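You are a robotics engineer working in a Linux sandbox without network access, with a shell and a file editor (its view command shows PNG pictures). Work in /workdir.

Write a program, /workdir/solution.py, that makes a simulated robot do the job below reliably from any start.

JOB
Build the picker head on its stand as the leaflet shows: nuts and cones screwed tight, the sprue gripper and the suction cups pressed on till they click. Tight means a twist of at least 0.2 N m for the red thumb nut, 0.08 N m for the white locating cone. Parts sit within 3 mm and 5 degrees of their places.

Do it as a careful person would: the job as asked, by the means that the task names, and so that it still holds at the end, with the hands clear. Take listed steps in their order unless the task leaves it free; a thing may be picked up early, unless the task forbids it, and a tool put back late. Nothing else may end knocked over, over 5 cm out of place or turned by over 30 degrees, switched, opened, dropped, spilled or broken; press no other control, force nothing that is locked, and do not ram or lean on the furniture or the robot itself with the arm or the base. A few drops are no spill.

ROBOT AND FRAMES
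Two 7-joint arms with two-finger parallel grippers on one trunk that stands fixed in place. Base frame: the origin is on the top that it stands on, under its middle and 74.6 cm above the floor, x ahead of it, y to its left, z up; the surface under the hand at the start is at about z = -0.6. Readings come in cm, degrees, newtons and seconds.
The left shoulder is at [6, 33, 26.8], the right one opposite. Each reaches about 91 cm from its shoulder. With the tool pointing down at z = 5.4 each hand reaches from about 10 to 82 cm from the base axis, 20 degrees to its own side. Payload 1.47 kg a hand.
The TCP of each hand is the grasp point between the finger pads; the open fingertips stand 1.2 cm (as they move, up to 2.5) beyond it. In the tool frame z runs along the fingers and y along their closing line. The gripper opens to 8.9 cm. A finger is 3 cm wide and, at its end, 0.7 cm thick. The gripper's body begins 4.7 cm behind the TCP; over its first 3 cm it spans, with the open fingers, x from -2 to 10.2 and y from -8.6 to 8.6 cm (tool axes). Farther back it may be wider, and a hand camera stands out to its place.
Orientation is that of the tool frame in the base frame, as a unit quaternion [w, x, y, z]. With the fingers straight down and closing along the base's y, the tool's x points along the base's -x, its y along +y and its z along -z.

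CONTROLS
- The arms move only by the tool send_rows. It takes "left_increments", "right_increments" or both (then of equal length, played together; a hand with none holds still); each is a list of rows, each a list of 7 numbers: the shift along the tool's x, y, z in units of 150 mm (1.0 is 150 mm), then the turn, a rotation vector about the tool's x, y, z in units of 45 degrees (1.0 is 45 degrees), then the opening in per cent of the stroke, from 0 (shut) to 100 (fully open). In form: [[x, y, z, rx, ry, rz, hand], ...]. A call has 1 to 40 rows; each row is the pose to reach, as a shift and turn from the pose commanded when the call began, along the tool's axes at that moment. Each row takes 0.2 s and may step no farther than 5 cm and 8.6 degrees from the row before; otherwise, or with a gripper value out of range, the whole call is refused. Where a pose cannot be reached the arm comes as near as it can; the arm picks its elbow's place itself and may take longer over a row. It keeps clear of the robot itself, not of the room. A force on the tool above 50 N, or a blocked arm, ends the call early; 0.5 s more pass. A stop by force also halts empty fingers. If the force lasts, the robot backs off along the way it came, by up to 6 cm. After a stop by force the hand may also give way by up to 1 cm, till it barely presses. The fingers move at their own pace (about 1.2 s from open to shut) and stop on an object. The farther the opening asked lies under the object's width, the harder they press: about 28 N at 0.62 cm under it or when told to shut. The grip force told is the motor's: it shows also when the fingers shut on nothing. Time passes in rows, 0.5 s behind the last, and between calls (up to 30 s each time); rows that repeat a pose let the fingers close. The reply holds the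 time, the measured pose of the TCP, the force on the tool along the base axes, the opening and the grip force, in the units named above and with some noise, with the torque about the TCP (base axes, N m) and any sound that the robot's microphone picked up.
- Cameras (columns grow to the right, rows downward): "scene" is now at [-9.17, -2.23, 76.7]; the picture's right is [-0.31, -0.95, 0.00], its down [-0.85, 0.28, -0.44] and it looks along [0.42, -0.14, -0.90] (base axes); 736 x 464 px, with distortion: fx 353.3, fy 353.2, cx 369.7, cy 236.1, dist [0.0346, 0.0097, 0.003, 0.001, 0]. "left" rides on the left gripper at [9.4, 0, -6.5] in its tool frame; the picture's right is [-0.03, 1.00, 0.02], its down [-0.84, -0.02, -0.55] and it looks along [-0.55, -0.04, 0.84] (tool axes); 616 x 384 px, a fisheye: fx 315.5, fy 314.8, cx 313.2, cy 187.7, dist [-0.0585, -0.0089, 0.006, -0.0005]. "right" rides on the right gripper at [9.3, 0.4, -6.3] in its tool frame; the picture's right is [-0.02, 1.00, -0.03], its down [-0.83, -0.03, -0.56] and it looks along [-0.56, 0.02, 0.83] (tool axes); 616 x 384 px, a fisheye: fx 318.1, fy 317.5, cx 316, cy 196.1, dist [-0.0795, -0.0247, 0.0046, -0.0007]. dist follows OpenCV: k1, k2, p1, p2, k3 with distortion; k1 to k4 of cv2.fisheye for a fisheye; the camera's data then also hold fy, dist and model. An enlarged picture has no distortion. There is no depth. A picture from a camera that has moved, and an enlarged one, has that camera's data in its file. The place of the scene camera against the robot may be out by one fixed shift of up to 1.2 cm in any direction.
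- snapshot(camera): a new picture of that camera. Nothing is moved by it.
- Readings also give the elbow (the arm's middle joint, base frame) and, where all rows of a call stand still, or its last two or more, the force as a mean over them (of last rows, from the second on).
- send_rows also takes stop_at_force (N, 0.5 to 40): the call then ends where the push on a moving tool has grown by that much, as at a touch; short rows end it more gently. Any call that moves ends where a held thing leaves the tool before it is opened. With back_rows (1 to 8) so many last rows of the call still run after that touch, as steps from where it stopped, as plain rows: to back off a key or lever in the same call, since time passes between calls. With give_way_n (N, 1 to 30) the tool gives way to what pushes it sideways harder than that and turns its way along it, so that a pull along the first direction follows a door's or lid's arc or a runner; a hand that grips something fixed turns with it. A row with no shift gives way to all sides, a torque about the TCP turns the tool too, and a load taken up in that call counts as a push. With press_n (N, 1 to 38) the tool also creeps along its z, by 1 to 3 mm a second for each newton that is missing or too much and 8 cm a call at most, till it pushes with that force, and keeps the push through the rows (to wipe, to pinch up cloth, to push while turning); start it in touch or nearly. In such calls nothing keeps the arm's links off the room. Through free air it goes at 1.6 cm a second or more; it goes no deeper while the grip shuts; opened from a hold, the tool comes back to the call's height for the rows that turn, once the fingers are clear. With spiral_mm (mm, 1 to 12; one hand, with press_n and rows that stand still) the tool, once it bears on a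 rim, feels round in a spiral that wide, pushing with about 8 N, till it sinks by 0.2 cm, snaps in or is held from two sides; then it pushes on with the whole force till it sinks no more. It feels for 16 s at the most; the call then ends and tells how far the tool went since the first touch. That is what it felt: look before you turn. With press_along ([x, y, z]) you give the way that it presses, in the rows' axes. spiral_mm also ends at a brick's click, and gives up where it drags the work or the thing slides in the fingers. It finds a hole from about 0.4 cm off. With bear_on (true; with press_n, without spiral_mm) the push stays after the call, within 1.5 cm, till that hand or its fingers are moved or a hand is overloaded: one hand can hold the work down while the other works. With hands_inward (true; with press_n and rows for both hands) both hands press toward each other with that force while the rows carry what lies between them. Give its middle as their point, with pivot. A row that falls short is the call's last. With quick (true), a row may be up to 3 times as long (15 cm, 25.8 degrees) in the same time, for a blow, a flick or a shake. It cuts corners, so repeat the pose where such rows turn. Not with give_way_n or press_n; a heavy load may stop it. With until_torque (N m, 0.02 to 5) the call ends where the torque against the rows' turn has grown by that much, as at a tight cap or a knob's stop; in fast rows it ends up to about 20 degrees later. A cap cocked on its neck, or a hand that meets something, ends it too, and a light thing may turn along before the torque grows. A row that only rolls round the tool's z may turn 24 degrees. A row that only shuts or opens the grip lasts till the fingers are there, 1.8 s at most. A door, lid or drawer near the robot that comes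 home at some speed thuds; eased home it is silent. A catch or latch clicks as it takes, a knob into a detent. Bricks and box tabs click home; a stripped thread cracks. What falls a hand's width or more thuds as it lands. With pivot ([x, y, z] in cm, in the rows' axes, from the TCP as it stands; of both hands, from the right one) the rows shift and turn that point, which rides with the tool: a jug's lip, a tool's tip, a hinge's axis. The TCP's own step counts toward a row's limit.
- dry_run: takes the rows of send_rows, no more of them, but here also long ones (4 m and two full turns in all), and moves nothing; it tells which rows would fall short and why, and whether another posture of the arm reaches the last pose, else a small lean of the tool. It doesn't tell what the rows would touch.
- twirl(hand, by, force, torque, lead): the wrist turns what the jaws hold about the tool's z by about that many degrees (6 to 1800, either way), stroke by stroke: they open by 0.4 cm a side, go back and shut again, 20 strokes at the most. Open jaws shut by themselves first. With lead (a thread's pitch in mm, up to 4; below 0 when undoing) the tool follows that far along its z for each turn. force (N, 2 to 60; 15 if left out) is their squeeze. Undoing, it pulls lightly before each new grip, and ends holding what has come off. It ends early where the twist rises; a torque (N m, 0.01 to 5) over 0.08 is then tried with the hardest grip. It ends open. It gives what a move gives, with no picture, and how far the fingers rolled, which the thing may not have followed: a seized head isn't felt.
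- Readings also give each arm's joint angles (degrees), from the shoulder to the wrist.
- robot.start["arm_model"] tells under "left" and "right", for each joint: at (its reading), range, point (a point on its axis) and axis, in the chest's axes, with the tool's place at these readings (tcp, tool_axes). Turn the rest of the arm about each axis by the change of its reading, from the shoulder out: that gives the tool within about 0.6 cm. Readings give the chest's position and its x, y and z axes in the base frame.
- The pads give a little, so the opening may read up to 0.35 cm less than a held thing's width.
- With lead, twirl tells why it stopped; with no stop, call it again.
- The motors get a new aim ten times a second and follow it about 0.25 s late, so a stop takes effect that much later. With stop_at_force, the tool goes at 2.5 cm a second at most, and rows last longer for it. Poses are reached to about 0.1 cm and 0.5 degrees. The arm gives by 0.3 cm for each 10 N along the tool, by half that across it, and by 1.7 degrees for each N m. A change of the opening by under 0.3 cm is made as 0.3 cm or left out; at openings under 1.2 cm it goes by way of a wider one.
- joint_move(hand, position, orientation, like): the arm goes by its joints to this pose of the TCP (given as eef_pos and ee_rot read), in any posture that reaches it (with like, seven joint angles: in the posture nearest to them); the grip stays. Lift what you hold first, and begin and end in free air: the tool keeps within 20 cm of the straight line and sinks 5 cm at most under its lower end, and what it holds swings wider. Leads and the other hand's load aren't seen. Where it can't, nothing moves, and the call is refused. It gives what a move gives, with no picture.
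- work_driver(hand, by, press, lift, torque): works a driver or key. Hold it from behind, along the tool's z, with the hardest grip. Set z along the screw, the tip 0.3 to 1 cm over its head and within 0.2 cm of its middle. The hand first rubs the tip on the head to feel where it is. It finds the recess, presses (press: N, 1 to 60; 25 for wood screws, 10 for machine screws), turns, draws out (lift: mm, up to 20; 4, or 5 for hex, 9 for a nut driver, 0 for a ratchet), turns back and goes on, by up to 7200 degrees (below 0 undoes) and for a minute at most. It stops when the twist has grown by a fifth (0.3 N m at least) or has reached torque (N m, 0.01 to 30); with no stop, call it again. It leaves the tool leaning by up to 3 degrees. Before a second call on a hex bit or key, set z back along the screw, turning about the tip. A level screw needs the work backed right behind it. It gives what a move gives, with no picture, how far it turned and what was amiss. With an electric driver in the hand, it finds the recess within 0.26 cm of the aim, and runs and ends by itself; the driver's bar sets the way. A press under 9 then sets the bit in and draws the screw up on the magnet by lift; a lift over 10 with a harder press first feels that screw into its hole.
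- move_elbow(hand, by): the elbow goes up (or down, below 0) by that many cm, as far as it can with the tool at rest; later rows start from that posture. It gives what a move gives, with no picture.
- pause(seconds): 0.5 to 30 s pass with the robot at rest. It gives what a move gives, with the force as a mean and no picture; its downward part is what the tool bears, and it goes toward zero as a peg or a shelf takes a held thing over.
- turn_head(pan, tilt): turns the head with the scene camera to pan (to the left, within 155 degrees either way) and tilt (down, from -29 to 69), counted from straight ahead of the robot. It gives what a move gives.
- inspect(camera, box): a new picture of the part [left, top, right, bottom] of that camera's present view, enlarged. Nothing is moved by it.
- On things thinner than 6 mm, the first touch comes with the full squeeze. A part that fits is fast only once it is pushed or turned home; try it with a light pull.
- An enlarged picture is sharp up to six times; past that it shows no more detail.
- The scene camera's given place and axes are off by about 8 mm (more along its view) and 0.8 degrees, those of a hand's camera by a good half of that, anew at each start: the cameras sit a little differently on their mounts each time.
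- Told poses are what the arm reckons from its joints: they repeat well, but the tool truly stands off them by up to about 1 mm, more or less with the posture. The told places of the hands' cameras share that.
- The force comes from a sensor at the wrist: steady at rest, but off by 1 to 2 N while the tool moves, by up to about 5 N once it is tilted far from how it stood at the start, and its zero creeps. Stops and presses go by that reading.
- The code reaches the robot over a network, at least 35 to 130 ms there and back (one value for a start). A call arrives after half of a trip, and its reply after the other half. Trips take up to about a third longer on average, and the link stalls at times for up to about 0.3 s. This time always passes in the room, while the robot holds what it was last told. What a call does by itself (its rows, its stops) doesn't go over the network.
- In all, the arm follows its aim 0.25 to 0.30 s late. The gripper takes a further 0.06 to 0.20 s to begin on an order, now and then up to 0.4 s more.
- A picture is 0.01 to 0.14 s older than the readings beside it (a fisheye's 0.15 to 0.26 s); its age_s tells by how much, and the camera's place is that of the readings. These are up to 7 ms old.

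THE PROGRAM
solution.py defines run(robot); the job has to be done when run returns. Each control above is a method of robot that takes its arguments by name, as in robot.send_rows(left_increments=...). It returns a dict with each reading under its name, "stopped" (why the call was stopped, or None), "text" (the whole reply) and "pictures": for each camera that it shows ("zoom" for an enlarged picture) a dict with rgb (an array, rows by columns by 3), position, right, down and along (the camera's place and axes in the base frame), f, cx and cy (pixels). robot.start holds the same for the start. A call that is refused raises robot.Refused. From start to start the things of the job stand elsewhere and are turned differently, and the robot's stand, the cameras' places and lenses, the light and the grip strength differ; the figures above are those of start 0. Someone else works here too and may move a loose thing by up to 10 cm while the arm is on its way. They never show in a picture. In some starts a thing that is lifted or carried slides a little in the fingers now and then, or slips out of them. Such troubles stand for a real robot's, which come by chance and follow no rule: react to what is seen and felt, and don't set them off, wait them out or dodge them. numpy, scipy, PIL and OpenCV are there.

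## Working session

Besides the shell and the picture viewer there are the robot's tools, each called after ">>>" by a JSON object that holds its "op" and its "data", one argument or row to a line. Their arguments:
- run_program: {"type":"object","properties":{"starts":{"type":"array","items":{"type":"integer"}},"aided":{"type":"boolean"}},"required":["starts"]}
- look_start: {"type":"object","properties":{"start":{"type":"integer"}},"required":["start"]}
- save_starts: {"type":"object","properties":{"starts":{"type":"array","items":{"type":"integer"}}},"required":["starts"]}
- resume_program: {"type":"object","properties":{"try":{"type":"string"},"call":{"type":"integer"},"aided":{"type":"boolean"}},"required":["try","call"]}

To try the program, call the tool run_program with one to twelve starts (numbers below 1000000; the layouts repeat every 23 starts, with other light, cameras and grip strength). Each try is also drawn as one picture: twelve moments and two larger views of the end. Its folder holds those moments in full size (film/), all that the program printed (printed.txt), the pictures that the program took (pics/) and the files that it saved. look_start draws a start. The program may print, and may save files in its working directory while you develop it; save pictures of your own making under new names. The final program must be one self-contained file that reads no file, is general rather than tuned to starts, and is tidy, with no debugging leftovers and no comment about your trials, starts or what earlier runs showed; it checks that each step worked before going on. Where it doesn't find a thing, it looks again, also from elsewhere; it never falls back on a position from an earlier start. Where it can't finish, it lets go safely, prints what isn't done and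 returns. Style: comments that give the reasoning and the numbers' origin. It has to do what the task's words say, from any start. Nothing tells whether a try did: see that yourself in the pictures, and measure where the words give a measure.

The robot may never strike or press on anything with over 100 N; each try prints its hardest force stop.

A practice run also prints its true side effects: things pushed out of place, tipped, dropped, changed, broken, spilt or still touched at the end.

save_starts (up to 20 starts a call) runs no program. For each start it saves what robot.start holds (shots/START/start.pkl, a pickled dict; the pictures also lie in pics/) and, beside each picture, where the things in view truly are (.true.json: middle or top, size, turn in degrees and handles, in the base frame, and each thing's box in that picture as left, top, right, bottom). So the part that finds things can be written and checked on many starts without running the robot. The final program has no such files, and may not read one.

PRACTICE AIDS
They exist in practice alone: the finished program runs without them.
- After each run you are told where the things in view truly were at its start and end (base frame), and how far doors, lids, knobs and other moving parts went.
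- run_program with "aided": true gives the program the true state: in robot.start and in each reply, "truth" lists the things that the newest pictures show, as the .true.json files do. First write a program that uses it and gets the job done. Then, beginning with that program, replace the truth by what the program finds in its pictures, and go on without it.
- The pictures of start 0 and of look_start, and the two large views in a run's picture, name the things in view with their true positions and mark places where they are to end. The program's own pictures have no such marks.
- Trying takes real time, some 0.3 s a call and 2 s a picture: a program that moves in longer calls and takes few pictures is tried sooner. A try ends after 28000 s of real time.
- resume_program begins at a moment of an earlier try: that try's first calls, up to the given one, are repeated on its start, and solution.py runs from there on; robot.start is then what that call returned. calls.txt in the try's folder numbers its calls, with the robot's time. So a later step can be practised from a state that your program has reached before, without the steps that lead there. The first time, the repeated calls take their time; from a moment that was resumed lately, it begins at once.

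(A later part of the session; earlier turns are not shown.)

```bash
cd /workdir && cat src/e_finding.py src/f_room.py
```

```text
# ---------------------------------------------------------- finding things

class Chart:
    """A grid over the bench on which pictures are laid, as if seen from straight above."""

    def __init__(self, views, low, high, cell, known=()):
        self.views, self.cell = views, cell
        self.places = lattice(*(np.arange(a, b, cell) for a, b in zip(low[:2], high[:2])), [0])[:, :, 0]
        self.masks = [view.uncovered(known) for view in views]
        self.free = np.ones(self.places.shape[:2], bool)      # not taken up by a known thing
        self.on_bench = self.free.copy()
        self.layers = {}

    def layer(self, colour, level):
        """For each view, how much each place shows of a colour and how well it is seen."""
        for view, mask in zip(self.views, self.masks):
            pixels = view.project(self.places + level * Z)
            steepness = unit(view.pose.p - self.places - level * Z)[..., 2]
            yield sample(view.colours[colour], pixels), sample(mask, pixels) * steepness ** 4

    def mean(self, colour, level):
        key = colour, round(2 * level) / 2
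        if key not in self.layers:
            shown, seen = np.swapaxes(list(self.layer(*key)), 0, 1)
            self.layers[key] = (shown * seen).sum(0) / (seen.sum(0) + 1e-3)
        return self.layers[key] * self.free

    def hidden(self, level):
        """The places at a level through which no picture shows the bench."""
        shown, seen = np.swapaxes(list(self.layer("bench", level)), 0, 1)
        seen = seen > 0.01
        return seen.any(0) & ~(seen & (shown > 0.3)).any(0) & self.free & self.on_bench

    def cross_out(self, body, margin):
        """Leave out the places that a body takes up, at any height."""
        near = norm((self.places - body.middle)[..., :2], axis=-1) < body.radius + margin
        heights = body.skin(max(body.radius / 8, 0.4))[:, 2]
        for z in np.linspace(heights.min(), heights.max(), 5):
            self.free[near] &= body.distance(self.places[near] + z * Z, margin + 0.1) > margin

    def match(self, body, image, level, yaws):
        """Where a layer best fills a body's section at a level and leaves its rim empty.
        The body is given at x = y = 0. Gives the merit, at most 1, and the body at that place."""
        steps = np.arange(0, body.radius + norm(body.middle[:2]) + 1.5, self.cell)
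        patch = lattice(*[np.r_[-steps[:0:-1], steps]] * 2, [level])[:, :, 0]
        gap = replace(body, shape=Shape(body.shape.solids[:1])).distance(patch, 9)
        inside, rim = gap < 0.05, (gap > 0.3) & (gap < 0.9 + body.radius / 12)
        kernel = (inside / inside.sum() - rim / rim.sum()).astype(np.float32)
        image, found = image.astype(np.float32), []
        for yaw in yaws:
            spin = cv2.getRotationMatrix2D((len(steps) - 1,) * 2, float(yaw), 1)
            merit = cv2.filter2D(image, -1, cv2.warpAffine(kernel, spin, kernel.shape),
                                 borderType=cv2.BORDER_CONSTANT) * self.on_bench
            found.append((merit.max(), yaw, merit.argmax()))
        merit, yaw, index = max(found)
        return merit, body.at(Pose(turn(Z, yaw), self.places.reshape(-1, 3)[index]) @ body.pose)


def find_bench(views):
    """The bench top as a thin slab whose x points to its far edge."""
    chart = Chart(views, (-60, -120), (110, 120), 1.0)
    shown = ndimage.binary_opening(chart.mean("bench", 0) > 0.8, iterations=2)
    labels, _ = ndimage.label(ndimage.binary_closing(shown, iterations=2))
    large = (labels > 0) & (np.bincount(labels.ravel())[labels] > 120)
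    middle, (size_x, size_y), yaw = cv2.minAreaRect(chart.places[large][:, :2].astype(np.float32))
    if size_x > size_y:
        size_x, size_y, yaw = size_y, size_x, yaw + 90
    return fixed(Box(size_x, size_y, -1, 0), pose=Pose(turn(Z, wrap(2 * yaw) / 2), (*middle, 0)))


def inset(bench, points):
    """How far inside the bench's outline points lie."""
    return (bench.shape.half - abs(bench.pose.local(points)))[..., :2].min(-1)


def bench_chart(views, bench, cell, known):
    corners = bench.skin(200)
    chart = Chart(views, corners.min(0) - 2, corners.max(0) + 2, cell, [*MAST, *known])
    chart.on_bench = inset(bench, chart.places) > 1.5
    for foot in ARM_FEET:
        chart.free &= norm(chart.places - foot.pose.p, axis=-1) > 7
    return chart


def find_leaflet(views, bench, level):
    chart = bench_chart(views, bench, 1.0, [])
    merit, leaflet = chart.match(Body(LEAFLET_SHAPE, Pose(p=level * Z)), chart.hidden(level),
                                 level + 0.1, range(0, 180, 2))
    if merit < 0.35:
        return None
    guesses = [replace(leaflet.spun(yaw), scale=scale)
               for yaw in spaced(-4.5, 4.5, 1.5) for scale in spaced(0.92, 1.08, 0.02)]
    views = [view.only("bench") for view in views]
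    leaflet = search_body(views, guesses, 4.5, 0.5)
    return fit_body(views, leaflet, [1, 1, 0.01, 0.01, 0.01, 2], reach=0.8)[0]


def find_stand(views, bench, known):
    """The stand's rough place: the one dark square of its size."""
    chart = bench_chart(views, bench, 0.5, [*ARM_FEET, *known])
    merit, stand = chart.match(Body(STAND, Pose(p=4 * Z)), chart.mean("dark", 3.5), 3.5, range(0, 90, 5))
    if merit < 0.25:
        return None
    guesses = [stand.spun(quarter + yaw) for quarter in (0, 90) for yaw in range(-15, 16, 3)]
    return search_body(views, guesses, 2, 0.4)


def sight_stand(view, stand, quarters):
    """The stand as one close picture shows it: its place, and its outline on the edges there."""
    fits = []
    for quarter in quarters:
        guesses = [replace(stand.spun(quarter + yaw), scale=stand.scale * factor)
                   for yaw in spaced(-3, 3, 1.5) for factor in spaced(0.88, 1.12, 0.03)]
        body = search_body([view], guesses, 1.8, 0.2)
        fits.append(fit_body([view], body, [1, 1, 1, 1.5, 1.5, 2], reach=0.3))
    body, share = max(fits, key=lambda fit: fit[1])
    return (body, Outline(view, body, view.own_bodies).match(3)) if share > 0.35 else (stand, None)


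def adjust_cameras(outlines, stand, cameras, top=None):
    """Fit the stand's place and size and the cameras' seats to all outlines at once. Each
    picture may have been taken 0.5 mm off its told place. `top` is the plate's felt height."""
    def unpack(x):
        pose = Pose(turn(Z, heading(stand.pose.R[:, 0]) + x[3]), start + x[:3])
        fixes = [Pose().nudged(step) for step in x[5:17].reshape(2, 6)]
        return Body(STAND, pose, 1 + x[4]), fixes, x[17:].reshape(-1, 3)

    def misses(x):
        body, fixes, slips = unpack(x)
        return np.concatenate([
            o.misses(body, (o.view.told @ fixes[cameras.index(o.view.camera)]).shifted(slip))
            for o, slip in zip(outlines, slips)])

    start = np.array([*stand.pose.p[:2], stand.pose.p[2] if top is None else top])
    spread = np.r_[2, 2, 1 if top is None else 0.02, 3, 0.1, [0.5] * 12, [0.05] * 3 * len(outlines)]
    x, weights = np.zeros(len(spread)), np.concatenate([o.weights for o in outlines]) / 10
    for tolerance in (100, 30, 10, 3, 1.5, 1):
        x = robust_fit(misses, weights * tolerance ** 2, x, spread, tolerance)
    stand, fixes, _ = unpack(x)
    for camera, fix in zip(cameras, fixes):
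        camera.fix = fix
    return stand


def resting_parts(kind, scale, level):
    """A part in each of its resting poses, with its grip point over x = y = 0."""
    for R in kind.rests:
        part = Part(kind.shape, Pose(R), scale, kind)
        yield part.shifted(-part.grip_point).resting_on(level)


def match_part(chart, part):
    yaws = [0] if part.spins_freely else range(0, 180, 3) if part.kind is RAIL else range(0, 360, 10)
    level = part.grip_point[2]
    return chart.match(part, chart.mean(part.kind.colour, level), level, yaws)


def fit_resting(views, part, span, others):
    """A resting part's exact place and the share of its outline seen, from a rough place."""
    step = max(0.1, 1.2 / max(view.pixels_per_cm(part.middle) for view in views))
    swing = np.degrees(0.7 / part.radius)
    yaws = [0] if part.spins_freely else spaced(-swing, swing, swing / 3)
    fits = []
    for end in (0, 180) if 45 < part.lean < 135 and part.kind is not RAIL else (0,):
        about = part.point(part.shape.solids[0].middle)
        guesses = [part.at(part.pose.turned(turn(Z, end + yaw), about)) for yaw in yaws]
        body = search_body(views, guesses, span, step, others)
        spread = [0.3, 0.3, 0.02, 0.05, 0.05, 0.01 if part.spins_freely else 4]
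        fits.append(fit_body(views, body, spread, others, reach=2 * step))
    return max(fits, key=lambda fit: fit[1])


def best_views(views, body, others, count=3):
    """The views that show the most of a body, and from nearest."""
    def worth(view):
        points = body.skin(1.5)
        seen = view.shows(view.project(points)) & in_sight(points, view.pose.p, others)
        return seen.mean() * view.pixels_per_cm(body.middle) * sample(
            view.unhidden, view.project(points)[None]).mean()

    return sorted(views, key=worth)[-count:]


def pick_out(chart, kind, scale, level, others):
    """How sure the most likely part of a kind on a chart is, by colour and edges, and that part."""
    matches = [match_part(chart, part) for part in resting_parts(kind, scale, level)]
    best, found = max(merit for merit, _ in matches), [(0, None)]
    for rest, (merit, part) in enumerate(matches):
        if merit > max(0.7 * best, 0.15):
            part, share = fit_resting(best_views(chart.views, part, others), part, 0.8, others)
            # Where the pictures leave it open, a part more likely lies in its steadiest way.
            found.append((merit / 2 + share - 0.1 * (rest > 0), part))
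    return max(found, key=lambda pair: pair[0])


class Clutter:
    """Whatever else stands on the bench: the space that no picture sees through."""

    def __init__(self, chart, level):
        labels, _ = ndimage.label(ndimage.binary_opening(chart.hidden(level), np.ones((2, 2))))
        footprint = (labels > 0) & (np.bincount(labels.ravel())[labels] >= 12)
        filled = np.dstack([footprint & chart.hidden(level + z) for z in range(TALLEST_THING)])
        filled = np.maximum.accumulate(filled[..., ::-1], 2)[..., ::-1]
        self.field = ndimage.distance_transform_edt(~np.pad(filled, 12)).astype(np.float32) - 0.5
        self.corner = chart.places[0, 0] + level * Z - 12
        self.middle, self.radius = self.corner, np.inf

    def distance(self, points, within):
        cells = np.moveaxis(points - self.corner, -1, 0)
        return np.minimum(ndimage.map_coordinates(self.field, cells, order=1, cval=within), within)
# ---------------------------------------------------------------- the room

AMPLE = 2.0                  # a gap beyond this is as good as any
SELF_GAP = 0.5               # what the robot itself keeps between its links


class Room:
    """What is known of the robot's surroundings. The bench stands in a corner, with a wall
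    along its far edge and one along its right end."""

    def __init__(self, bench):
        self.bench = bench
        self.level = TALLEST_THING            # until the bench has been looked over
        self.stand = self.leaflet = self.rack = self.clutter = None
        self.loose, self.built = [], []

    @property
    def scale(self):
        return self.stand.scale

    def fixtures(self):
        foot = self.stand and replace(self.stand, shape=STAND_FOOT)
        return [body for body in (self.stand, foot, self.rack, self.leaflet, *self.built) if body]

    def bodies(self, but=()):
        return [b for b in (*self.fixtures(), *self.loose, *MAST, *ARM_FEET) if b not in but]

    def obstacles(self, but=()):
        """Each obstacle with the margin that its uncertain place calls for."""
        margins = {self.leaflet: 1.0, self.rack: 0.15, MAST[0]: SELF_GAP, MAST[1]: SELF_GAP}
        return [*((body, margins.get(body, 0)) for body in self.bodies(but)),
                *[(self.clutter, 0.5)] * bool(self.clutter)]

    def seat(self, kind, place):
        """A part as it is to sit."""
        return Part(kind.shape, Pose(self.stand.pose.R, self.stand.point(place)), self.scale, kind)

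    def floor_gap(self, balls):
        """Well past the bench's edge nothing has been looked at, so the hand stays high there."""
        floor = np.where(inset(self.bench, balls[:, :3]) < -12, TALLEST_THING - 5, self.level)
        return (balls[:, 2] - balls[:, 3] - floor).min()

    def gap(self, balls, obstacles):
        points, radii = balls[:, :3], balls[:, 3]
        local, half = self.bench.pose.local(points), self.bench.shape.half
        least = np.minimum(half[0] - local[:, 0], half[1] + local[:, 1]) - 3
        middle = points.mean(0)
        size = norm(points - middle, axis=1).max()
        for body, margin in obstacles:
            within = radii.max() + margin + AMPLE
            if norm(body.middle - middle) < body.radius + size + within:
                least = np.minimum(least, body.distance(points, within) - margin)
        return min((least - radii).min(), AMPLE)

    def map_fixtures(self, views):
        """The leaflet and the other things that are no parts. Until the stand is measured, the
        parts count as clutter, and the bench as level with the robot's feet."""
        self.leaflet = find_leaflet(views, self.bench, self.level) or self.leaflet
        chart = bench_chart(views, self.bench, 1.0, self.fixtures())
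        for body in self.bodies():
            chart.cross_out(body, 2)
        self.clutter = Clutter(chart, self.level)

    def map_parts(self, views, doubted):
        """Find the rack and the loose parts, large ones first: a small pattern also fits on a
        piece of a large thing. `doubted` are places where close looks found nothing."""
        self.rack, self.loose = None, []
        chart = bench_chart(views, self.bench, 0.25, self.fixtures())
        if self.leaflet:
            chart.cross_out(self.leaflet, 1)
        rack = Body(RACK_SHAPE, Pose(p=self.level * Z), self.scale)
        merit, rack = chart.match(rack, chart.mean("pale", rack.middle[2]), rack.middle[2],
                                  range(0, 180, 3))
        if merit > 0.6:
            near = best_views(views, rack, self.bodies())
            rack = search_body(near, [rack.spun(yaw) for yaw in spaced(-3, 3, 1)], 0.8, 0.2)
            self.rack = fit_body(near, rack, [0.3, 0.3, 0.01, 0.01, 0.01, 2], reach=0.3)[0]
            chart.cross_out(self.rack, 0.8)
        for kind in (RAIL, SPRUE, CONE, STEM, NUT, CUP):
            found, wanted, free = [], self.lacking(kind), chart.free.copy()
            # Glare or a bystander may have a part's colour, so the unsure ones get rivals.
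            while sum(sureness > 0.9 for sureness, _ in found) < wanted > len(found) - 3:
                sureness, part = pick_out(chart, kind, self.scale, self.level, self.bodies())
                if not part:
                    break
                doubts = sum(level_distance(part.middle, place) < 2 for place in doubted)
                found.append((sureness - 0.2 * doubts, part))
                chart.cross_out(part, 0.6)
            chart.free = free
            for sureness, part in heapq.nlargest(wanted, found, key=lambda pair: pair[0]):
                if sureness > 0.5:
                    self.loose.append(part)
                    chart.cross_out(part, 0.6)

    def lacking(self, kind):
        return len(kind.seats) - sum(part.kind is kind for part in self.built + self.loose)

    def free_spots(self, arms, near):
        """Roomy places on the bench, best first: near a point and in easy reach of both arms."""
        half = self.bench.shape.half - 7
        spots = self.bench.pose(lattice(*(spaced(-h, h, 2) for h in half[:2]), [0]).reshape(-1, 3))
        spots[:, 2] = self.level + 1
        space = np.min([body.distance(spots, 11) - margin for body, margin in self.obstacles()], 0)
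        space = np.minimum(space, level_distance(spots, self.stand.middle) - 11)
        cost = np.maximum(10 - space, 0) + level_distance(spots, near) / 15
        cost += np.maximum(15 - inset(self.bench, spots), 0) / 2
        for arm in arms:
            cost += np.maximum(abs(level_distance(spots, arm.shoulder) - 43) - 16, 0) / 2
        found = []
        for k in np.argsort(cost):
            if len(found) < 14 and space[k] > 4 and all(norm(spots[k] - s) > 5 for s in found):
                found.append(spots[k])
        return [spot - Z for spot in found]
```

```bash
cd /workdir && cat src/g_planner.py
```

```text
# ---------------------------------------------------------------- planning

HOVER = 7.0                  # the hand comes in a straight line from this far


def ball_gap(some, others):
    return (cdist(some[:, :3], others[:, :3]) - some[:, 3:] - others[:, 3]).min()


def closings(part):
    """The tool's yaws at which level fingers close squarely on a part, and its width there."""
    if not part.kind.is_round:
        sizes = 2 * part.scale * part.shape.solids[0].half
        return [(heading(axis) + side, size) for axis, size in zip(part.pose.R.T, sizes)
                if abs(axis[2]) < 0.7 and size < 3.5 for side in (-90, 90)]
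    yaws = range(0, 360, 15) if part.spins_freely else heading(part.pose.axis) + np.array([0, 180])
    return [(yaw, 2 * part.scale * part.shape.half[0]) for yaw in yaws]


@dataclass(frozen=True)
class Grip:
    """A way to take a part."""
    yaw: float
    pitch: float = 0
    aside: float = 0             # the fingers' level shift along their pads, from the grip point

    def closing(self, part):
        return min(closings(part), key=lambda closing: abs(wrap(closing[0] - self.yaw)))

    def pose(self, part):
        """The grip point comes to the middle of the level line across the 3.1 cm pads. Leaning
        pads reach it with a corner, which goes deeper, but stays 2.2 mm over the bench."""
        yaw, width = self.closing(part)
        depth = part.grip_point[2] - part.bottom - (0.22 if self.pitch else 0.3)
        if part.lean < 45:
            usual = part.scale * (part.kind.grip_z - part.kind.tip_z)
            depth = min(depth, usual + 0.7 * bool(self.pitch))
        sine, cosine = abs(np.sin(np.radians(self.pitch))), np.cos(np.radians(self.pitch))
        from_corner = min(depth / max(sine, 1e-6), 3.1) / 2
        in_tool = [np.sign(self.pitch) * (from_corner - 1.55), 0,
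                   fingertip(width) - (depth - from_corner * sine) / cosine]
        R = pointing_down(yaw, self.pitch)
        return Pose(R, part.grip_point - R @ in_tool + self.aside * toward(yaw))


@dataclass
class Reach:
    """A hand's pose at its work, with the straight way there."""
    arm: Arm
    pose: Pose
    back: np.ndarray             # from the pose to where the straight way begins
    opening: float
    cost: float = 0

    @property
    def hover(self):
        return self.pose.shifted(self.back)


class Planner:
    def __init__(self, room, arms):
        self.room, self.arms = room, arms
        self.shunned = []        # reaches that went badly

    @contextmanager
    def trying(self, reach):
        """A reach that ends in trouble costs more from then on, so that another gets its turn."""
        try:
            yield
        except Trouble:
            self.shunned.append(reach)
            raise

    def other(self, arm):
        return self.arms[arm is self.arms[0]]

    def hand(self, pose, opening):
        return [np.c_[pose(group[:, :3]), group[:, 3]] for group in hand_balls(round(opening, 1))]

    def whole_arm(self, arm, joints):
        fingers, palm = self.hand(arm.forward(joints)[0], FULL_OPENING)
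        return np.vstack([*arm.balls(joints), fingers[::15], palm[::7]])

    def gaps(self, arm, pose, joints, opening, obstacles, load=None, other=None):
        """The gaps left about the fingers, the hand, the arm and the load, and between the
        robot's links. Without `other`, only the other arm's column counts: the rest can yield."""
        fingers, palm = self.hand(pose, opening)
        if min(map(self.room.floor_gap, (fingers, palm))) < 0:
            yield min(map(self.room.floor_gap, (fingers, palm)))
        yield self.room.gap(fingers, obstacles)
        yield self.room.gap(palm, obstacles)
        column, upper, fore, wrist = arm.balls(joints)
        links = np.vstack([upper, fore, wrist]) + [0, 0, 0, 0.5]
        yield min(self.room.gap(links, obstacles), self.room.floor_gap(wrist))
        hand = np.vstack([fingers[::3], palm])
        if load:
            carried = balls(load.moved(pose).skin(0.6), 0)
            yield self.room.gap(carried, obstacles)
            hand = np.vstack([hand, carried[::3]])
        other = column * [1, -1, 1, 1.25] if other is None else other
        yield min(ball_gap(hand, np.vstack([column, upper, fore, other])) - SELF_GAP,
                  ball_gap(wrist, np.vstack([column, upper])) - SELF_GAP,
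                  ball_gap(links, other) - SELF_GAP, AMPLE)

    def price(self, reach, obstacles):
        """Add what narrow gaps and a cramped arm cost; infinite if the reach can't be made."""
        arm, worst = reach.arm, 0
        poses = [reach.pose.shifted(share * reach.back) for share in (0, 0.25, 0.6, 1)]
        postures = [arm.posture(pose) for pose in poses]
        if any(joints is None for joints in postures) or np.ptp(postures, 0).max() > 220:
            return np.inf
        for pose, joints in zip(poses, postures):
            cost = 0
            for gap in self.gaps(arm, pose, joints, reach.opening, obstacles):
                if gap < 0:
                    return np.inf
                cost += 1 / (gap + 0.3) - 1 / (AMPLE + 0.3)
            worst = max(worst, cost)
        to_limits = abs(postures[0][:, None] - arm.limits).min()
        again = sum(old.arm is arm and norm(old.pose.p - reach.pose.p) < 3
                    and norm(turn_vector(old.pose.R.T @ reach.pose.R)) < 25 for old in self.shunned)
        return reach.cost + worst + max(25 - to_limits, 0) / 15 + 4 * again

    @staticmethod
    def cheapest(options, price):
        """The option (a reach, then its details) of least price, or None. A price is never
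        under the reach's own cost, so the search can end early."""
        best, least = None, np.inf
        for option in sorted(options, key=lambda option: option[0].cost):
            if option[0].cost + 0.15 >= least:
                break
            cost = price(*option)
            if cost < least:
                best, least = (replace(option[0], cost=cost), *option[1:]), cost
        return best

    def picking(self, part, arms, suits):
        """The best reach and grip for a part, among the grips that suit, or None."""
        obstacles = self.room.obstacles([part])
        # The shapes have no holes: what a part overlaps already is what it stands in or on.
        bodies = [body for body in self.room.bodies([part])
                  if body.distance(part.skin(0.6), 0.1).min() > -0.2]
        asides = (0, 2, -2, 4, -4, 6, -6) if part.kind is RAIL else (0, 0.5, -0.5, 0.9, -0.9)
        options = []
        for (yaw, width), pitch, aside in itertools.product(
                closings(part), (0, 15, -15, 27, -27, -35, 40, 52, 62), asides):
            grip = Grip(yaw, pitch, aside)
            if suits(grip) and (part.kind is RAIL or not pitch or abs(aside) < 0.6):
                pose = grip.pose(part)
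                for arm, slack, slant in itertools.product(arms, (1.4, 0.6), range(1 + bool(pitch))):
                    cost = (abs(pitch) / 40 + 1.5 * (aside / asides[-1]) ** 2 + 0.6 * (slack < 1)
                            + 0.2 * slant + abs(level_distance(pose.p, arm.shoulder) - 40) / 60)
                    back = HOVER * (-pose.axis if slant else Z)
                    options.append((Reach(arm, pose, back, width + slack, cost), grip))

        def price(reach, grip):
            cost = self.price(reach, obstacles)
            if cost == np.inf:
                return cost
            way_out = np.vstack([part.skin(0.6) + share * reach.back for share in (0.2, 0.45, 0.7, 1)])
            if min(body.distance(way_out, 0.1).min() for body in bodies) < -0.05:
                return np.inf
            seen = in_sight(part.skin(1.0), reach.hover(reach.arm.mount.p), bodies)
            return cost + 4 * (1 - seen.mean())

        return self.cheapest(options, price)

    def mounting(self, arms, seat):
        """The best reach from above to a seat, such that what the hand holds fits there, or None."""
        options = []
        for arm, (yaw, width), slack in itertools.product(arms, closings(seat), (1.0, 0.6)):
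            pose = Grip(yaw, 0, arm.load.grip_point[0] if arm.load else 0).pose(seat)
            crosswise = arm.load and abs(arm.load.moved(pose).pose.R[:, 0] @ seat.pose.R[:, 0]) < 0.7
            if seat.kind.is_round or not crosswise:
                # The camera sees most of the stand when it hangs over the stand's middle.
                cost = (level_distance(pose(arm.mount.p), self.room.stand.middle) / 10
                        + 0.6 * (slack < 1) + 2 * (level_distance(arm.pose.p, pose.p) > 10))
                options.append((Reach(arm, pose, (seat.kind.entry + HOVER) * Z, width + slack, cost),))
        obstacles = self.room.obstacles()
        best = self.cheapest(options, lambda reach: self.price(reach, obstacles))
        return best and best[0]

    def can_twirl(self, reach):
        """A twirl may roll the hand all the way round; it minds the robot, but not the room."""
        obstacles = self.room.obstacles([*MAST, *ARM_FEET])
        return all(self.room.gap(self.hand(reach.pose @ Pose(turn(Z, roll)), reach.opening)[1],
                                 obstacles) > 0 for roll in range(0, 360, 10))

    def direct(self, seat):
        """The part, reach and grip that best fill a seat in one go, or None."""
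        plans = []
        for arm in self.arms:
            mounting = self.mounting([arm], seat)
            for part in self.room.loose:
                if mounting and part.kind is seat.kind and part.lean < 10:
                    best = self.picking(part, [arm], lambda grip: not grip.pitch and abs(grip.aside) < 3)
                    if best:
                        plans.append((best[0].cost + mounting.cost, part, *best))
        return min(plans, key=lambda plan: plan[0])[1:] if plans else None

    @staticmethod
    def righting_pitch(held, lean=0):
        """The tool's pitch at which a held part leans by so much, the milder of two."""
        upright = np.degrees(np.arctan2(held.pose.axis[0], -held.pose.axis[2]))
        return min(wrap(upright + lean), wrap(upright - lean), key=lambda pitch: abs(pitch - 15))

    def putting(self, arm, held, pitch, width, near, but=()):
        """The best reach that sets a held part on the bench, and how far it is let fall.
        Leaning pads can't bring a squat part all the way down; it lands flat from so near."""
        obstacles, options = self.room.obstacles(but), []
        for (rank, spot), yaw in itertools.product(enumerate(self.room.free_spots(self.arms, near)),
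                                                   range(0, 360, 30)):
            part = held.moved(Pose(pointing_down(yaw, pitch)))
            pose = Pose(pointing_down(yaw, pitch), spot - [*part.middle[:2], part.bottom])
            fall = max(0.05 - self.room.floor_gap(np.vstack(self.hand(pose, width))), 0)
            if fall < (1.3 if held.kind in (NUT, CUP) else 0.01):
                for slant in range(1 + bool(pitch)):
                    options.append((Reach(arm, pose.shifted(fall * Z), HOVER * unit(Z - slant * pose.axis),
                                          width + 1.4, rank / 4 + fall + 0.1 * slant), fall))

        def price(reach, fall):
            carried = balls(held.moved(reach.pose).skin(1.0), 1.5)
            return self.price(reach, obstacles) if self.room.gap(carried, obstacles) > 0 else np.inf

        return self.cheapest(options, price)

    def moving(self, part):
        """How to take a part to a roomy spot, nearer to upright if that can be done: the reach,
        the grip and the lean that it will have there, or None."""
        def held(grip):
            return part.moved(grip.pose(part).inverse())

        def pitch(grip):
            return grip.pitch if lean is None else self.righting_pitch(held(grip), lean)

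        for lean in [None] if part.kind is RAIL else [0 if part.lean < 135 else 90, None]:
            arms, failed = list(self.arms), []
            for _ in range(6):
                best = self.picking(part, arms, lambda g: -38 < pitch(g) < 68 and g not in failed)
                if not best:
                    break
                reach, grip = best
                if self.putting(reach.arm, held(grip), pitch(grip), grip.closing(part)[1],
                                part.middle, [part]):
                    return reach, grip, lean
                failed.append(grip)
        return None

    def route(self, arm, goal):
        """Postures through which an arm gets to another with room to spare, or None. They are
        sought among raised and drawn-in forms of both ends, the shortest way first."""
        obstacles, rest = self.room.obstacles(), self.other(arm)
        other = self.whole_arm(rest, rest.joints)
        levers = np.radians([55, 55, 20, 40, 25, 25, 11])      # cm that the hand goes per degree

        def gap(joints):
            return min(self.gaps(arm, arm.forward(joints)[0], joints, arm.opening, obstacles,
                                 arm.load, other))

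        def length(a, b):
            return norm((stops[a] - stops[b]) * levers)

        def is_clear(a, b):
            shares = np.arange(1, length(a, b) // 1.7 + 1) * 0.618 % 1     # well spread at once
            needed = min(gaps[a] - 0.2, gaps[b] - 0.2, 1.2)
            return all(gap(stops[a] + share * (stops[b] - stops[a])) > needed for share in shares)

        # A twirl leaves the elbow swung out; the shoulder alone lifts the hand from any posture.
        between_ends = [arm.joints - lift * arm.senses * (np.arange(7) == 1) for lift in (12, 25)]
        for end in (arm.pose, arm.forward(goal)[0]):
            bearing = heading(end.p - arm.shoulder)
            yaws = heading(end.R[:, 1]) + 90 - bearing, 90, -90
            poses = [*(end.shifted(rise * Z) for rise in (5, 12, 24)),
                     *(arm.perch(bearing, reach, height, yaw) for yaw in yaws
                       for reach, height in ((32, 22), (23, 42), (36, 42)))]
            between_ends += map(arm.posture, poses)
        stops = [arm.joints, goal, *(j for j in between_ends if j is not None and gap(j) > 1)]
        gaps = [gap(joints) for joints in stops]
        queue, reached = [(0, 0, [0])], set()
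        while queue:
            _, gone, way = heapq.heappop(queue)
            if way[-1] in reached or (len(way) > 1 and not is_clear(*way[-2:])):
                continue
            if way[-1] == 1:
                return [stops[k] for k in way[1:]]
            reached.add(way[-1])
            for k in set(range(len(stops))) - reached:
                so_far = gone + length(way[-1], k) + 5
                heapq.heappush(queue, (so_far + length(k, 1), so_far, [*way, k]))
        return None

    def parkings(self, arm, work):
        """Postures in which an arm leaves room for the other's balls, the best first."""
        obstacles, found = self.room.obstacles(), []
        for bearing, reach, yaw in itertools.product(range(-150, 61, 15), (26, 40), (0, 90, -90)):
            pose = arm.perch(arm.inward * bearing, reach, 40, yaw)
            joints = arm.posture(pose)
            if joints is not None and min(self.gaps(arm, pose, joints, arm.opening, obstacles)) > 1.5:
                gap = ball_gap(self.whole_arm(arm, joints)[8:], work)
                if gap > SELF_GAP:
                    found.append((abs(bearing + 75) / 60 + abs(yaw) / 300 - min(gap, 7), joints))
        return [joints for _, joints in sorted(found, key=lambda pair: pair[0])]
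```

```bash
cd /workdir && cat src/h_job.py
```

```text
# ----------------------------------------------------------------- the job

class Hands:
    """The robot's moves and looks, kept clear of the room."""

    def __init__(self, robot):
        self.link = Link(robot)
        self.arms = [Arm(self.link, name) for name in ("left", "right")]
        self.head = Camera()
        self.room = self.planner = None

    def view(self, picture, camera):
        bodies, links = [], []
        for arm in self.arms:
            own = arm.camera is camera
            bodies += [Body(finger_shape(arm.width), arm.pose), *[Body(PALM, arm.pose)] * (not own)]
            links += arm.balls(arm.joints)[:2 if own else 4]
        return View(picture, camera, bodies, np.vstack(links))

    def look(self, arm, point=None, radius=None):
        """A picture lags by up to 0.26 s, so the arm rests first."""
        self.link("pause", seconds=0.5)
        return self.view(arm.picture(point, radius), arm.camera)

    def find_walls(self):
        """Before anything else moves, the head looks along the bench."""
        views = []
        for pan in (-55, 55, 0):
            self.link("turn_head", pan=pan, tilt=60)
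            self.link("pause", seconds=0.5)
            views.append(self.view(self.link("snapshot", camera="scene")["pictures"]["scene"], self.head))
        self.head.learn_colours(views)
        self.room = Room(find_bench(views))
        self.planner = Planner(self.room, self.arms)

    def take_route(self, arm, joints):
        if abs(joints - arm.joints).max() < 8 and norm(arm.forward(joints)[0].p - arm.pose.p) < 0.3:
            return True
        route = self.planner.route(arm, joints)
        for stop in route or ():
            arm.swing(stop)
        return bool(route)

    def travel(self, arm, pose, then=()):
        """To a pose; the other arm first makes room for it and for the poses that follow."""
        planner, other = self.planner, self.planner.other(arm)
        postures = [arm.posture(p) for p in (pose, *then)]
        if any(joints is None for joints in postures):
            raise Trouble(f"the {arm.name} arm can't reach there", look_again=False)
        work = np.vstack([planner.whole_arm(arm, joints) for joints in postures])
        if ball_gap(planner.whole_arm(other, other.joints)[8:], work) > 6:
            if self.take_route(arm, postures[0]):
                return
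        for parking in planner.parkings(other, work)[:4]:
            if self.take_route(other, parking):
                break
        if not self.take_route(arm, postures[0]):
            raise Trouble(f"there is no clear way for the {arm.name} arm", look_again=False)

    def go_to_any(self, arm, poses):
        """To the first of these poses that leaves ample room; tells whether there was one."""
        obstacles = self.room.obstacles()
        for pose in poses:
            joints = arm.posture(pose)
            if joints is not None and min(
                    self.planner.gaps(arm, pose, joints, arm.opening, obstacles)) >= AMPLE:
                try:
                    self.travel(arm, pose)
                    return True
                except Trouble:
                    return False
        return False

    def survey(self, round_):
        """Pictures of the whole bench from 46 cm up, from other places in each round."""
        views = []
        for arm in sorted(self.arms, key=lambda arm: -abs(arm.pose.p[1])):
            arm.set_opening(FULL_OPENING)
        for arm in sorted(self.arms, key=lambda arm: abs(arm.pose.p[1])):
            own, shift = [], (0, 17, -15)[round_ % 3]
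            stations = [(70, 28), (30, 38), (-15, 33), (-70, 28)]
            if arm.joints[0] < 0:
                stations.reverse()
            for bearing, reach in stations:
                poses = []
                for nearer, yaw in itertools.product((0, 6, 12), np.roll([-90, 90], round_)):
                    # A pitch of 30 degrees points the camera straight down.
                    eye = arm.perch(arm.inward * (bearing + shift), reach - nearer, 46, arm.inward * yaw)
                    poses.append(eye @ Pose(turn(Y, 30)) @ Pose(p=-arm.mount.p))
                if self.go_to_any(arm, poses):
                    own.append(self.look(arm))
            own = own or [self.look(arm)]
            if arm.camera.white is None:
                arm.camera.learn_colours(own)
            views += own
        return views

    def approach(self, reach):
        """To the beginning of a reach's straight way, if the robot agrees to the rest."""
        arm = reach.arm
        self.travel(arm, reach.hover, [reach.pose])
        if not arm.can_follow([reach.pose]):
            raise Trouble(f"the {arm.name} arm would come too near itself", look_again=False)

    def back_off(self, arm, back):
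        arm.slide(arm.pose.shifted(0.3 * back), 0.7)
        arm.glide(arm.pose.shifted(0.7 * back))

    def rise(self, reach):
        self.back_off(reach.arm, (reach.hover.p[2] - reach.arm.pose.p[2]) * Z)


class Job(Hands):
    def __init__(self, robot):
        super().__init__(robot)
        self.doubted = []        # where parts seemed to lie but did not
        self.surveys = 0
        self.map_is_stale = False

    # Getting to know the bench.

    def prepare(self):
        self.find_walls()
        room, views = self.room, []
        for arm in self.arms:
            arm.slide(arm.pose.shifted((TALLEST_THING + 10 - arm.pose.p[2]) * Z))
        while not room.stand:
            if self.surveys == 3:
                raise Trouble("the stand is nowhere to be seen")
            views += self.survey(self.surveys)
            self.surveys += 1
            room.leaflet = find_leaflet(views, room.bench, 0)
            room.stand = find_stand(views, room.bench, room.fixtures())
        room.level = 0
        room.map_fixtures(views)
        views += self.calibrate()
        room.leaflet = find_leaflet(views, room.bench, room.level) or room.leaflet
        self.update_map(views)

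    def calibrate(self):
        """Measure the stand and both hand cameras together, from pictures all round it. Pictures
        leave open how far along the tool a camera sits; a touch on the plate settles that."""
        room, outlines, wide = self.room, [], []
        cameras = [arm.camera for arm in self.arms]
        for arm in sorted(self.arms, key=lambda arm: norm(arm.pose.p - room.stand.middle)):
            bearing, stand = heading(room.stand.middle - arm.shoulder), room.stand
            for yaw, height, pitch in ((-140, 24, 10), (-85, 9, 0), (-20, 27, 20), (20, 12, 0),
                                       (85, 26, 20), (140, 9, 0)):
                poses = [Pose(pointing_down(bearing + 180 + yaw + spin, pitch), stand.pose.p) @ Pose(p=-(height + up) * Z)
                         for up in (0, 6, 12) for spin in (0, 20, -20, 40, -40)]
                if self.go_to_any(arm, poses):
                    view = self.look(arm, stand.middle, 10.5)
                    stand, outline = sight_stand(view, stand, [0] if outlines else [0, 90])
                    if outline:
                        outlines.append(outline)
                        room.stand = room.stand.at(Pose(stand.pose.R, room.stand.pose.p))
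                    if height > 20:
                        wide.append(self.view(arm.picture(), arm.camera))
        if min(sum(o.view.camera is camera for o in outlines) for camera in cameras) < 2:
            raise Trouble("the stand can't be made out from near")
        room.stand = adjust_cameras(outlines, room.stand, cameras)
        room.stand = adjust_cameras(outlines, room.stand, cameras, self.feel_plate())
        room.level = room.stand.pose.p[2] - room.scale * PLATE_HEIGHT
        return wide

    def feel_plate(self):
        """The plate's height, felt with the fingertips on both sides of the socket."""
        opening, obstacles = 3.6, self.room.obstacles([self.room.stand])
        over = self.room.stand.pose.p + (fingertip(opening) + 1.2) * Z
        best = self.planner.cheapest(
            [(Reach(arm, Pose(pointing_down(yaw), over), HOVER * Z, opening, norm(arm.pose.p - over) / 30),)
             for arm in self.arms for yaw in heading(self.room.stand.pose.R[:, 1]) + np.arange(0, 360, 30)],
            lambda reach: self.planner.price(reach, obstacles))
        if not best:
            raise Trouble("the stand is out of reach")
        reach, arm = best[0], best[0].arm
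        arm.set_opening(opening)
        self.approach(reach)
        arm.slide(reach.pose, 0.5, stop_at_force=4)
        touched = arm.slide(reach.pose.shifted(-2.4 * Z), 0.15, stop_at_force=3)["stopped"]
        top = arm.pose.p[2] - fingertip(arm.width)
        self.back_off(arm, reach.back + Z)
        return top if touched else None

    def update_map(self, views=()):
        """Find the loose parts; while some are lacking, look again from other places."""
        room, views = self.room, list(views)
        for round_ in range(3):
            if round_ or not views:
                views += self.survey(self.surveys)
                self.surveys += 1
            room.map_parts(views, self.doubted)
            if not any(map(room.lacking, KINDS)):
                break
        room.map_fixtures(views)
        self.map_is_stale = False

    # Taking parts and setting them down.

    def locate(self, arm, part):
        """A close look at a loose part, which may also lie otherwise than the map has it."""
        room = self.room
        view = self.look(arm, part.middle, max(part.radius + 2, 5.5))
        others, span = room.bodies([part]), part.radius + 2.5
        chart = Chart([view], part.middle - span, part.middle + span, 0.15, others)
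        by_colour = pick_out(chart, part.kind, room.scale, part.bottom, others)[1]
        seen, share = max((fit_resting([view], guess, 1.0, others)
                           for guess in (part, by_colour) if guess), key=lambda fit: fit[1])
        if share < 0.4:
            self.doubted.append(part.middle)
            raise Trouble(f"the {part.kind.name} is not where it was")
        room.loose[room.loose.index(part)] = seen
        return seen

    def pick(self, part, reach, grip):
        arm, room, name = reach.arm, self.room, part.kind.name
        arm.set_opening(reach.opening)
        with self.planner.trying(reach):
            self.approach(reach)
            seen = self.locate(arm, part)
            exact, width = replace(reach, pose=grip.pose(seen)), grip.closing(seen)[1]
            if (norm(exact.pose.p - reach.pose.p) > 1.5 or abs(seen.lean - part.lean) > 20
                    or norm(turn_vector(exact.pose.R.T @ reach.pose.R)) > 25
                    or angle_between(seen.pose.axis, part.pose.axis) > 90
                    or abs(width - grip.closing(part)[1]) > 0.1
                    or self.planner.price(exact, room.obstacles([seen])) == np.inf):
                raise Trouble(f"the {name} needs another grip", look_again=False)
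            arm.glide(exact.hover)
            if arm.slide(exact.pose, 0.5, stop_at_force=4)["stopped"]:
                if norm(arm.pose.p - exact.pose.p) > 0.3:
                    self.back_off(arm, exact.hover.p - arm.pose.p)
                    raise Trouble(f"the fingers met something on the way to the {name}")
                arm.slide(arm.pose.shifted(0.12 * Z))
            arm.set_opening(width - SQUEEZE)
            arm.stay(2)
            if not arm.is_gripping or arm.width > width + 0.4:
                arm.set_opening(reach.opening)
                self.back_off(arm, reach.back)
                raise Trouble(f"the fingers did not get the {name}")
        # The closing fingers have pushed it to their middle.
        held = seen.moved(arm.pose.inverse())
        arm.load = held.shifted(-held.grip_point[1] * Y)
        room.loose.remove(seen)
        self.back_off(arm, reach.back)

    def measure_load(self, arm):
        """See how the part lies in the fingers. It can only have slid along the pads and swung
        about their closing line; that is believed where it explains the picture clearly better."""
        tool = arm.pose
        part = arm.load.moved(tool)
        view = self.look(arm, part.middle, 1.15 * part.radius + 0.9)
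        arm.check_grip()
        if part.kind is CUP:
            across = unit(np.cross(tool.R[:, 1], part.pose.axis))
            axes = np.c_[across, np.cross(part.pose.axis, across), part.pose.axis]
            part = replace(part, pose=Pose(axes, part.pose.p), shape=Flattened(
                CUP_SHAPE, arm.width / (2 * part.scale * CUP_SHAPE.half[1])))
        steady, share = fit_body([view], part, [0.1, 0.05, 0.04, 0.5, 1, 0.5], axes=tool.R, reach=0.15)
        guesses = [part.at(part.pose.turned(turn(tool.R[:, 1], swing), part.grip_point))
                   for swing in spaced(-24, 24, 8 / part.radius)]
        slid = search_body([view], guesses, 0.9, 0.08, plane=tool.R.T[::2])
        slid, slid_share = fit_body([view], slid, [0.4, 0.05, 0.4, 0.5, 6, 0.5], axes=tool.R)
        seen = slid if slid_share > share + 0.12 else steady
        arm.load = arm.load.at(tool.inverse() @ seen.pose)

    def put_down(self, arm, lean):
        """Set the held part on a roomy spot, with this lean or, with None, as it was taken."""
        room, name = self.room, arm.load.kind.name

        def pitch():
            if lean is None:
                return np.degrees(np.arcsin(arm.pose.R[2, 0]))
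            return self.planner.righting_pitch(arm.load, lean)

        best = self.planner.putting(arm, arm.load, pitch(), arm.opening + SQUEEZE, arm.pose.p)
        if not best:
            raise Trouble(f"there is no place for the {name}", look_again=False)
        reach, fall = best
        spot = reach.pose(arm.load.middle)
        with self.planner.trying(reach):
            self.approach(reach)
            self.measure_load(arm)
            R = pointing_down(heading(reach.pose.R[:, 1]) - 90, np.clip(pitch(), -39, 69))
            part = arm.load.moved(Pose(R))
            pose = Pose(R, [*(spot - part.middle)[:2], room.level + fall - part.bottom])
            arm.glide(pose.shifted(reach.back))
            if not arm.slide(pose.shifted(0.8 * Z), 0.5, stop_at_force=4)["stopped"]:
                arm.slide(pose.shifted(-0.4 * Z * (not fall)), 0.12, stop_at_force=3)
            arm.check_grip()
            if arm.pose.p[2] > pose.p[2] + 1.2:
                self.back_off(arm, reach.back)
                raise Trouble(f"something lies where the {name} was to go")
        part, arm.load = arm.load.moved(arm.pose), None
        room.loose.append(part.settled(room.level))
        arm.set_opening(reach.opening)
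        self.back_off(arm, reach.back)

    def move_aside(self, part):
        """Take a part to a roomy spot and, if it lies, stand it up. Tells whether it could."""
        plan = self.planner.moving(part)
        if plan:
            reach, grip, lean = plan
            self.pick(part, reach, grip)
            self.put_down(reach.arm, lean)
        return bool(plan)

    def clear_the_stand(self):
        """The rails will overhang the plate: parts that they would shut in are moved first."""
        for part in list(self.room.loose):
            if level_distance(part.middle, self.room.stand.middle) < 17 and part.kind is not RAIL:
                later = copy.copy(self.room)
                later.built = [later.seat(kind, place) for kind in KINDS[:KINDS.index(part.kind) + 1]
                               for place in kind.seats]
                best = Planner(later, self.arms).picking(part, self.arms, lambda grip: True)
                if not best or best[0].cost > 4:
                    self.move_aside(part)

    # Mounting.

    def go_over(self, seat, arms):
        """Bring the best of these hands over a seat; gives its reach."""
        reach = self.planner.mounting(arms, seat)
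        if not reach:
            raise Trouble(f"the {seat.kind.name}'s seat is out of reach")
        with self.planner.trying(reach):
            self.approach(reach)
        return reach

    def seat_as_seen(self, view, seat, others=()):
        """A seat by the stand in this very picture, which cancels the arm's error of pose."""
        room = self.room
        stand, share = fit_body([view], room.stand, [0.12, 0.12, 0.08, 0.05, 0.05, 0.2],
                                [*room.built, *others])
        return seat.moved(stand.pose @ room.stand.pose.inverse()) if share > 0.3 else seat

    def insert(self, arm, seat):
        """Bring the held part onto its seat, as far as it goes without force, and let go."""
        room, kind = self.room, seat.kind
        reach, entry = self.go_over(seat, [arm]), room.scale * kind.entry
        arm.glide(reach.pose.shifted((entry + 2.5) * Z), 1.5)
        self.measure_load(arm)
        if angle_between(arm.load.pose.axis, -Z) > 10:
            raise Trouble(f"the {kind.name} has swung in the fingers", look_again=False)
        held = arm.load.moved(arm.pose)
        target = self.seat_as_seen(self.view(arm.picture(room.stand.middle, 10), arm.camera), seat, [held])
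        R = turn_onto(held.pose.axis, Z)
        if not kind.is_round:
            R = turn(Z, wrap(2 * (heading(target.pose.R[:, 0]) - heading(R @ held.pose.R[:, 0]))) / 2) @ R
        home = arm.pose.turned(R, held.pose.p).shifted(target.pose.p - held.pose.p)
        for _ in range(2):       # the second move takes up what the first fell short
            arm.slide(home.shifted((entry + 0.4) * Z), 0.5, stop_at_force=4)
        with self.planner.trying(reach):
            for spiral in (0, 2, 4):
                if spiral:
                    arm.stay(2, press_n=6, spiral_mm=spiral)
                else:
                    arm.slide(home.shifted(-0.1 * Z), 0.2, stop_at_force=4)
                arm.check_grip()
                if arm.pose.p[2] - home.p[2] < room.scale * SLIDES_TO[kind]:
                    break
            else:
                self.rise(reach)
                raise Trouble(f"the {kind.name} does not go onto its seat", look_again=False)
        arm.load = None
        arm.set_opening(reach.opening)
        self.rise(reach)

    def screw_tight(self, reach, part):
        """Twirl a nut or a cone that stands on its thread. Tells whether the twist was reached."""
        arm, (torque, lead) = reach.arm, TIGHT[part.kind]
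        if not self.planner.can_twirl(reach):
            raise Trouble(f"there is no room to turn the {part.kind.name}")
        arm.set_opening(reach.opening)
        pose = Grip(heading(reach.pose.R[:, 1]) - 90).pose(part).shifted(0.1 * Z)
        for _ in range(2):
            arm.check_arrival(arm.slide(pose, 0.5, stop_at_force=5), pose)
        for _ in range(6):       # a call ends after a minute; the nut takes five turns
            stopped = self.link("twirl", hand=arm.name, by=1800, force=15, torque=torque,
                                lead=lead)["stopped"] or ""
            if stopped:
                break
        arm.set_opening(reach.opening)
        self.rise(reach)
        slipped_at = re.search(r"about ([\d.]+) N m", stopped)
        return float(slipped_at[1]) > 0.8 * torque if slipped_at else "rose to the torque" in stopped

    def press_home(self, reach, part):
        """Press on a part's top with the shut fingers, harder each time, until it clicks.
        In a grip it would slide from about 22 N on."""
        arm, clicks = reach.arm, self.link.clicks
        arm.set_opening(0)
        pose = Pose(reach.pose.R, part.point(2 * part.shape.half[2] * Z) + fingertip(0) * Z)
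        if not arm.slide(pose.shifted(0.7 * Z), 0.5, stop_at_force=4)["stopped"]:
            arm.slide(pose.shifted(-0.4 * Z), 0.2, stop_at_force=4)
        for force in (14, 26, 38):
            if self.link.clicks == clicks and arm.pose.p[2] > pose.p[2] - 1.2:
                arm.stay(7, press_n=force)
        self.rise(reach)

    def inspect_seat(self, arm, seat):
        """The part as it stands on a seat and its height over it; None twice if there is none."""
        room = self.room
        arm.set_opening(6)
        view = self.look(arm, (room.stand.middle + seat.middle) / 2, 10)
        seat = self.seat_as_seen(view, seat, [seat])
        if seat.kind is not RAIL:
            view = self.view(arm.picture(seat.middle + Z, seat.radius + 1.5), arm.camera)
        others = room.fixtures()
        guesses = [seat.shifted(up * Z) for up in spaced(0, seat.kind.entry, 0.15)]
        part = search_body([view], guesses, 0.05, 0.05, others)
        part, share = fit_body([view], part, [0.03, 0.03, 0.3, 0.7, 0.7, 0.5], others, reach=0.12)
        if share < 0.35:
            return None, None
        return part, part.pose.p[2] - seat.pose.p[2]

    def make_ready(self, kind):
        """No part of this kind can go straight to its seat: move one, or what hems it in."""
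        wanted = [part for part in self.room.loose if part.kind is kind]
        in_the_way = [part for part in self.room.loose if part.kind is not kind and any(
            other.distance(part.skin(1.0), 9).min() < 6 for other in wanted)]
        if not any(self.move_aside(part) for part in wanted + in_the_way):
            raise Trouble(f"no {kind.name} can be taken")

    def recover(self, trouble):
        """Get both hands empty and clear of the work."""
        self.map_is_stale |= trouble.look_again
        for arm in self.arms:
            for _ in range(3):
                try:
                    if arm.pose.p[2] < self.room.level + 16:
                        arm.slide(arm.pose.shifted(5 * Z), 1)
                    if arm.load:
                        self.put_down(arm, 0 if arm.load.moved(arm.pose).lean < 45 else None)
                    break
                except Trouble as more:
                    self.map_is_stale |= more.look_again

    def fill(self, seat):
        """Put a part on a seat and fasten it. Each round does the one thing that is next by what
        has been seen, so that the work goes on from wherever a mishap has left it."""
        kind, clicks = seat.kind, self.link.clicks
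        visited = tight = False
        for _ in range(20):
            try:
                if not visited:
                    if self.map_is_stale:
                        self.update_map()
                    if not self.room.built:
                        self.clear_the_stand()
                    plan = self.planner.direct(seat)
                    if not plan:
                        self.make_ready(kind)
                        continue
                    self.pick(*plan)
                    visited, clicks = True, self.link.clicks
                    self.insert(plan[1].arm, seat)
                reach = self.go_over(seat, self.arms)
                part, height = self.inspect_seat(reach.arm, seat)
                fast = tight if kind in TIGHT else self.link.clicks > clicks or kind not in CLICKING
                if not part:
                    visited = False
                    self.map_is_stale |= self.room.lacking(kind) > 0
                elif fast and height < 0.28:
                    return
                elif height < self.room.scale * SLIDES_TO[kind] + 0.25 and kind in TIGHT:
                    tight = self.screw_tight(reach, part)
                elif height < self.room.scale * SLIDES_TO[kind] + 0.25 and kind in CLICKING:
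                    self.press_home(reach, part)
                else:            # it has caught on its way down, and is taken up anew
                    self.room.loose.append(part)
                    visited = False
            except Trouble as trouble:
                print(f"Trying again: {trouble}.")
                self.recover(trouble)
        raise Trouble(f"no {kind.name} could be mounted")

    def build(self):
        self.prepare()
        for kind in KINDS:
            for place in kind.seats:
                seat = self.room.seat(kind, place)
                self.fill(seat)
                self.room.built.append(seat)

    def withdraw(self):
        for arm in self.arms:
            if arm.pose.p[2] < 25:
                self.go_to_any(arm, [arm.pose.shifted(up * Z) for up in (12, 6)])


def run(robot):
    job = Job(robot)
    try:
        job.build()
        print("The picker head is built.")
    except Trouble as trouble:
        print(f"Not finished: {trouble}.")
    job.withdraw()
```

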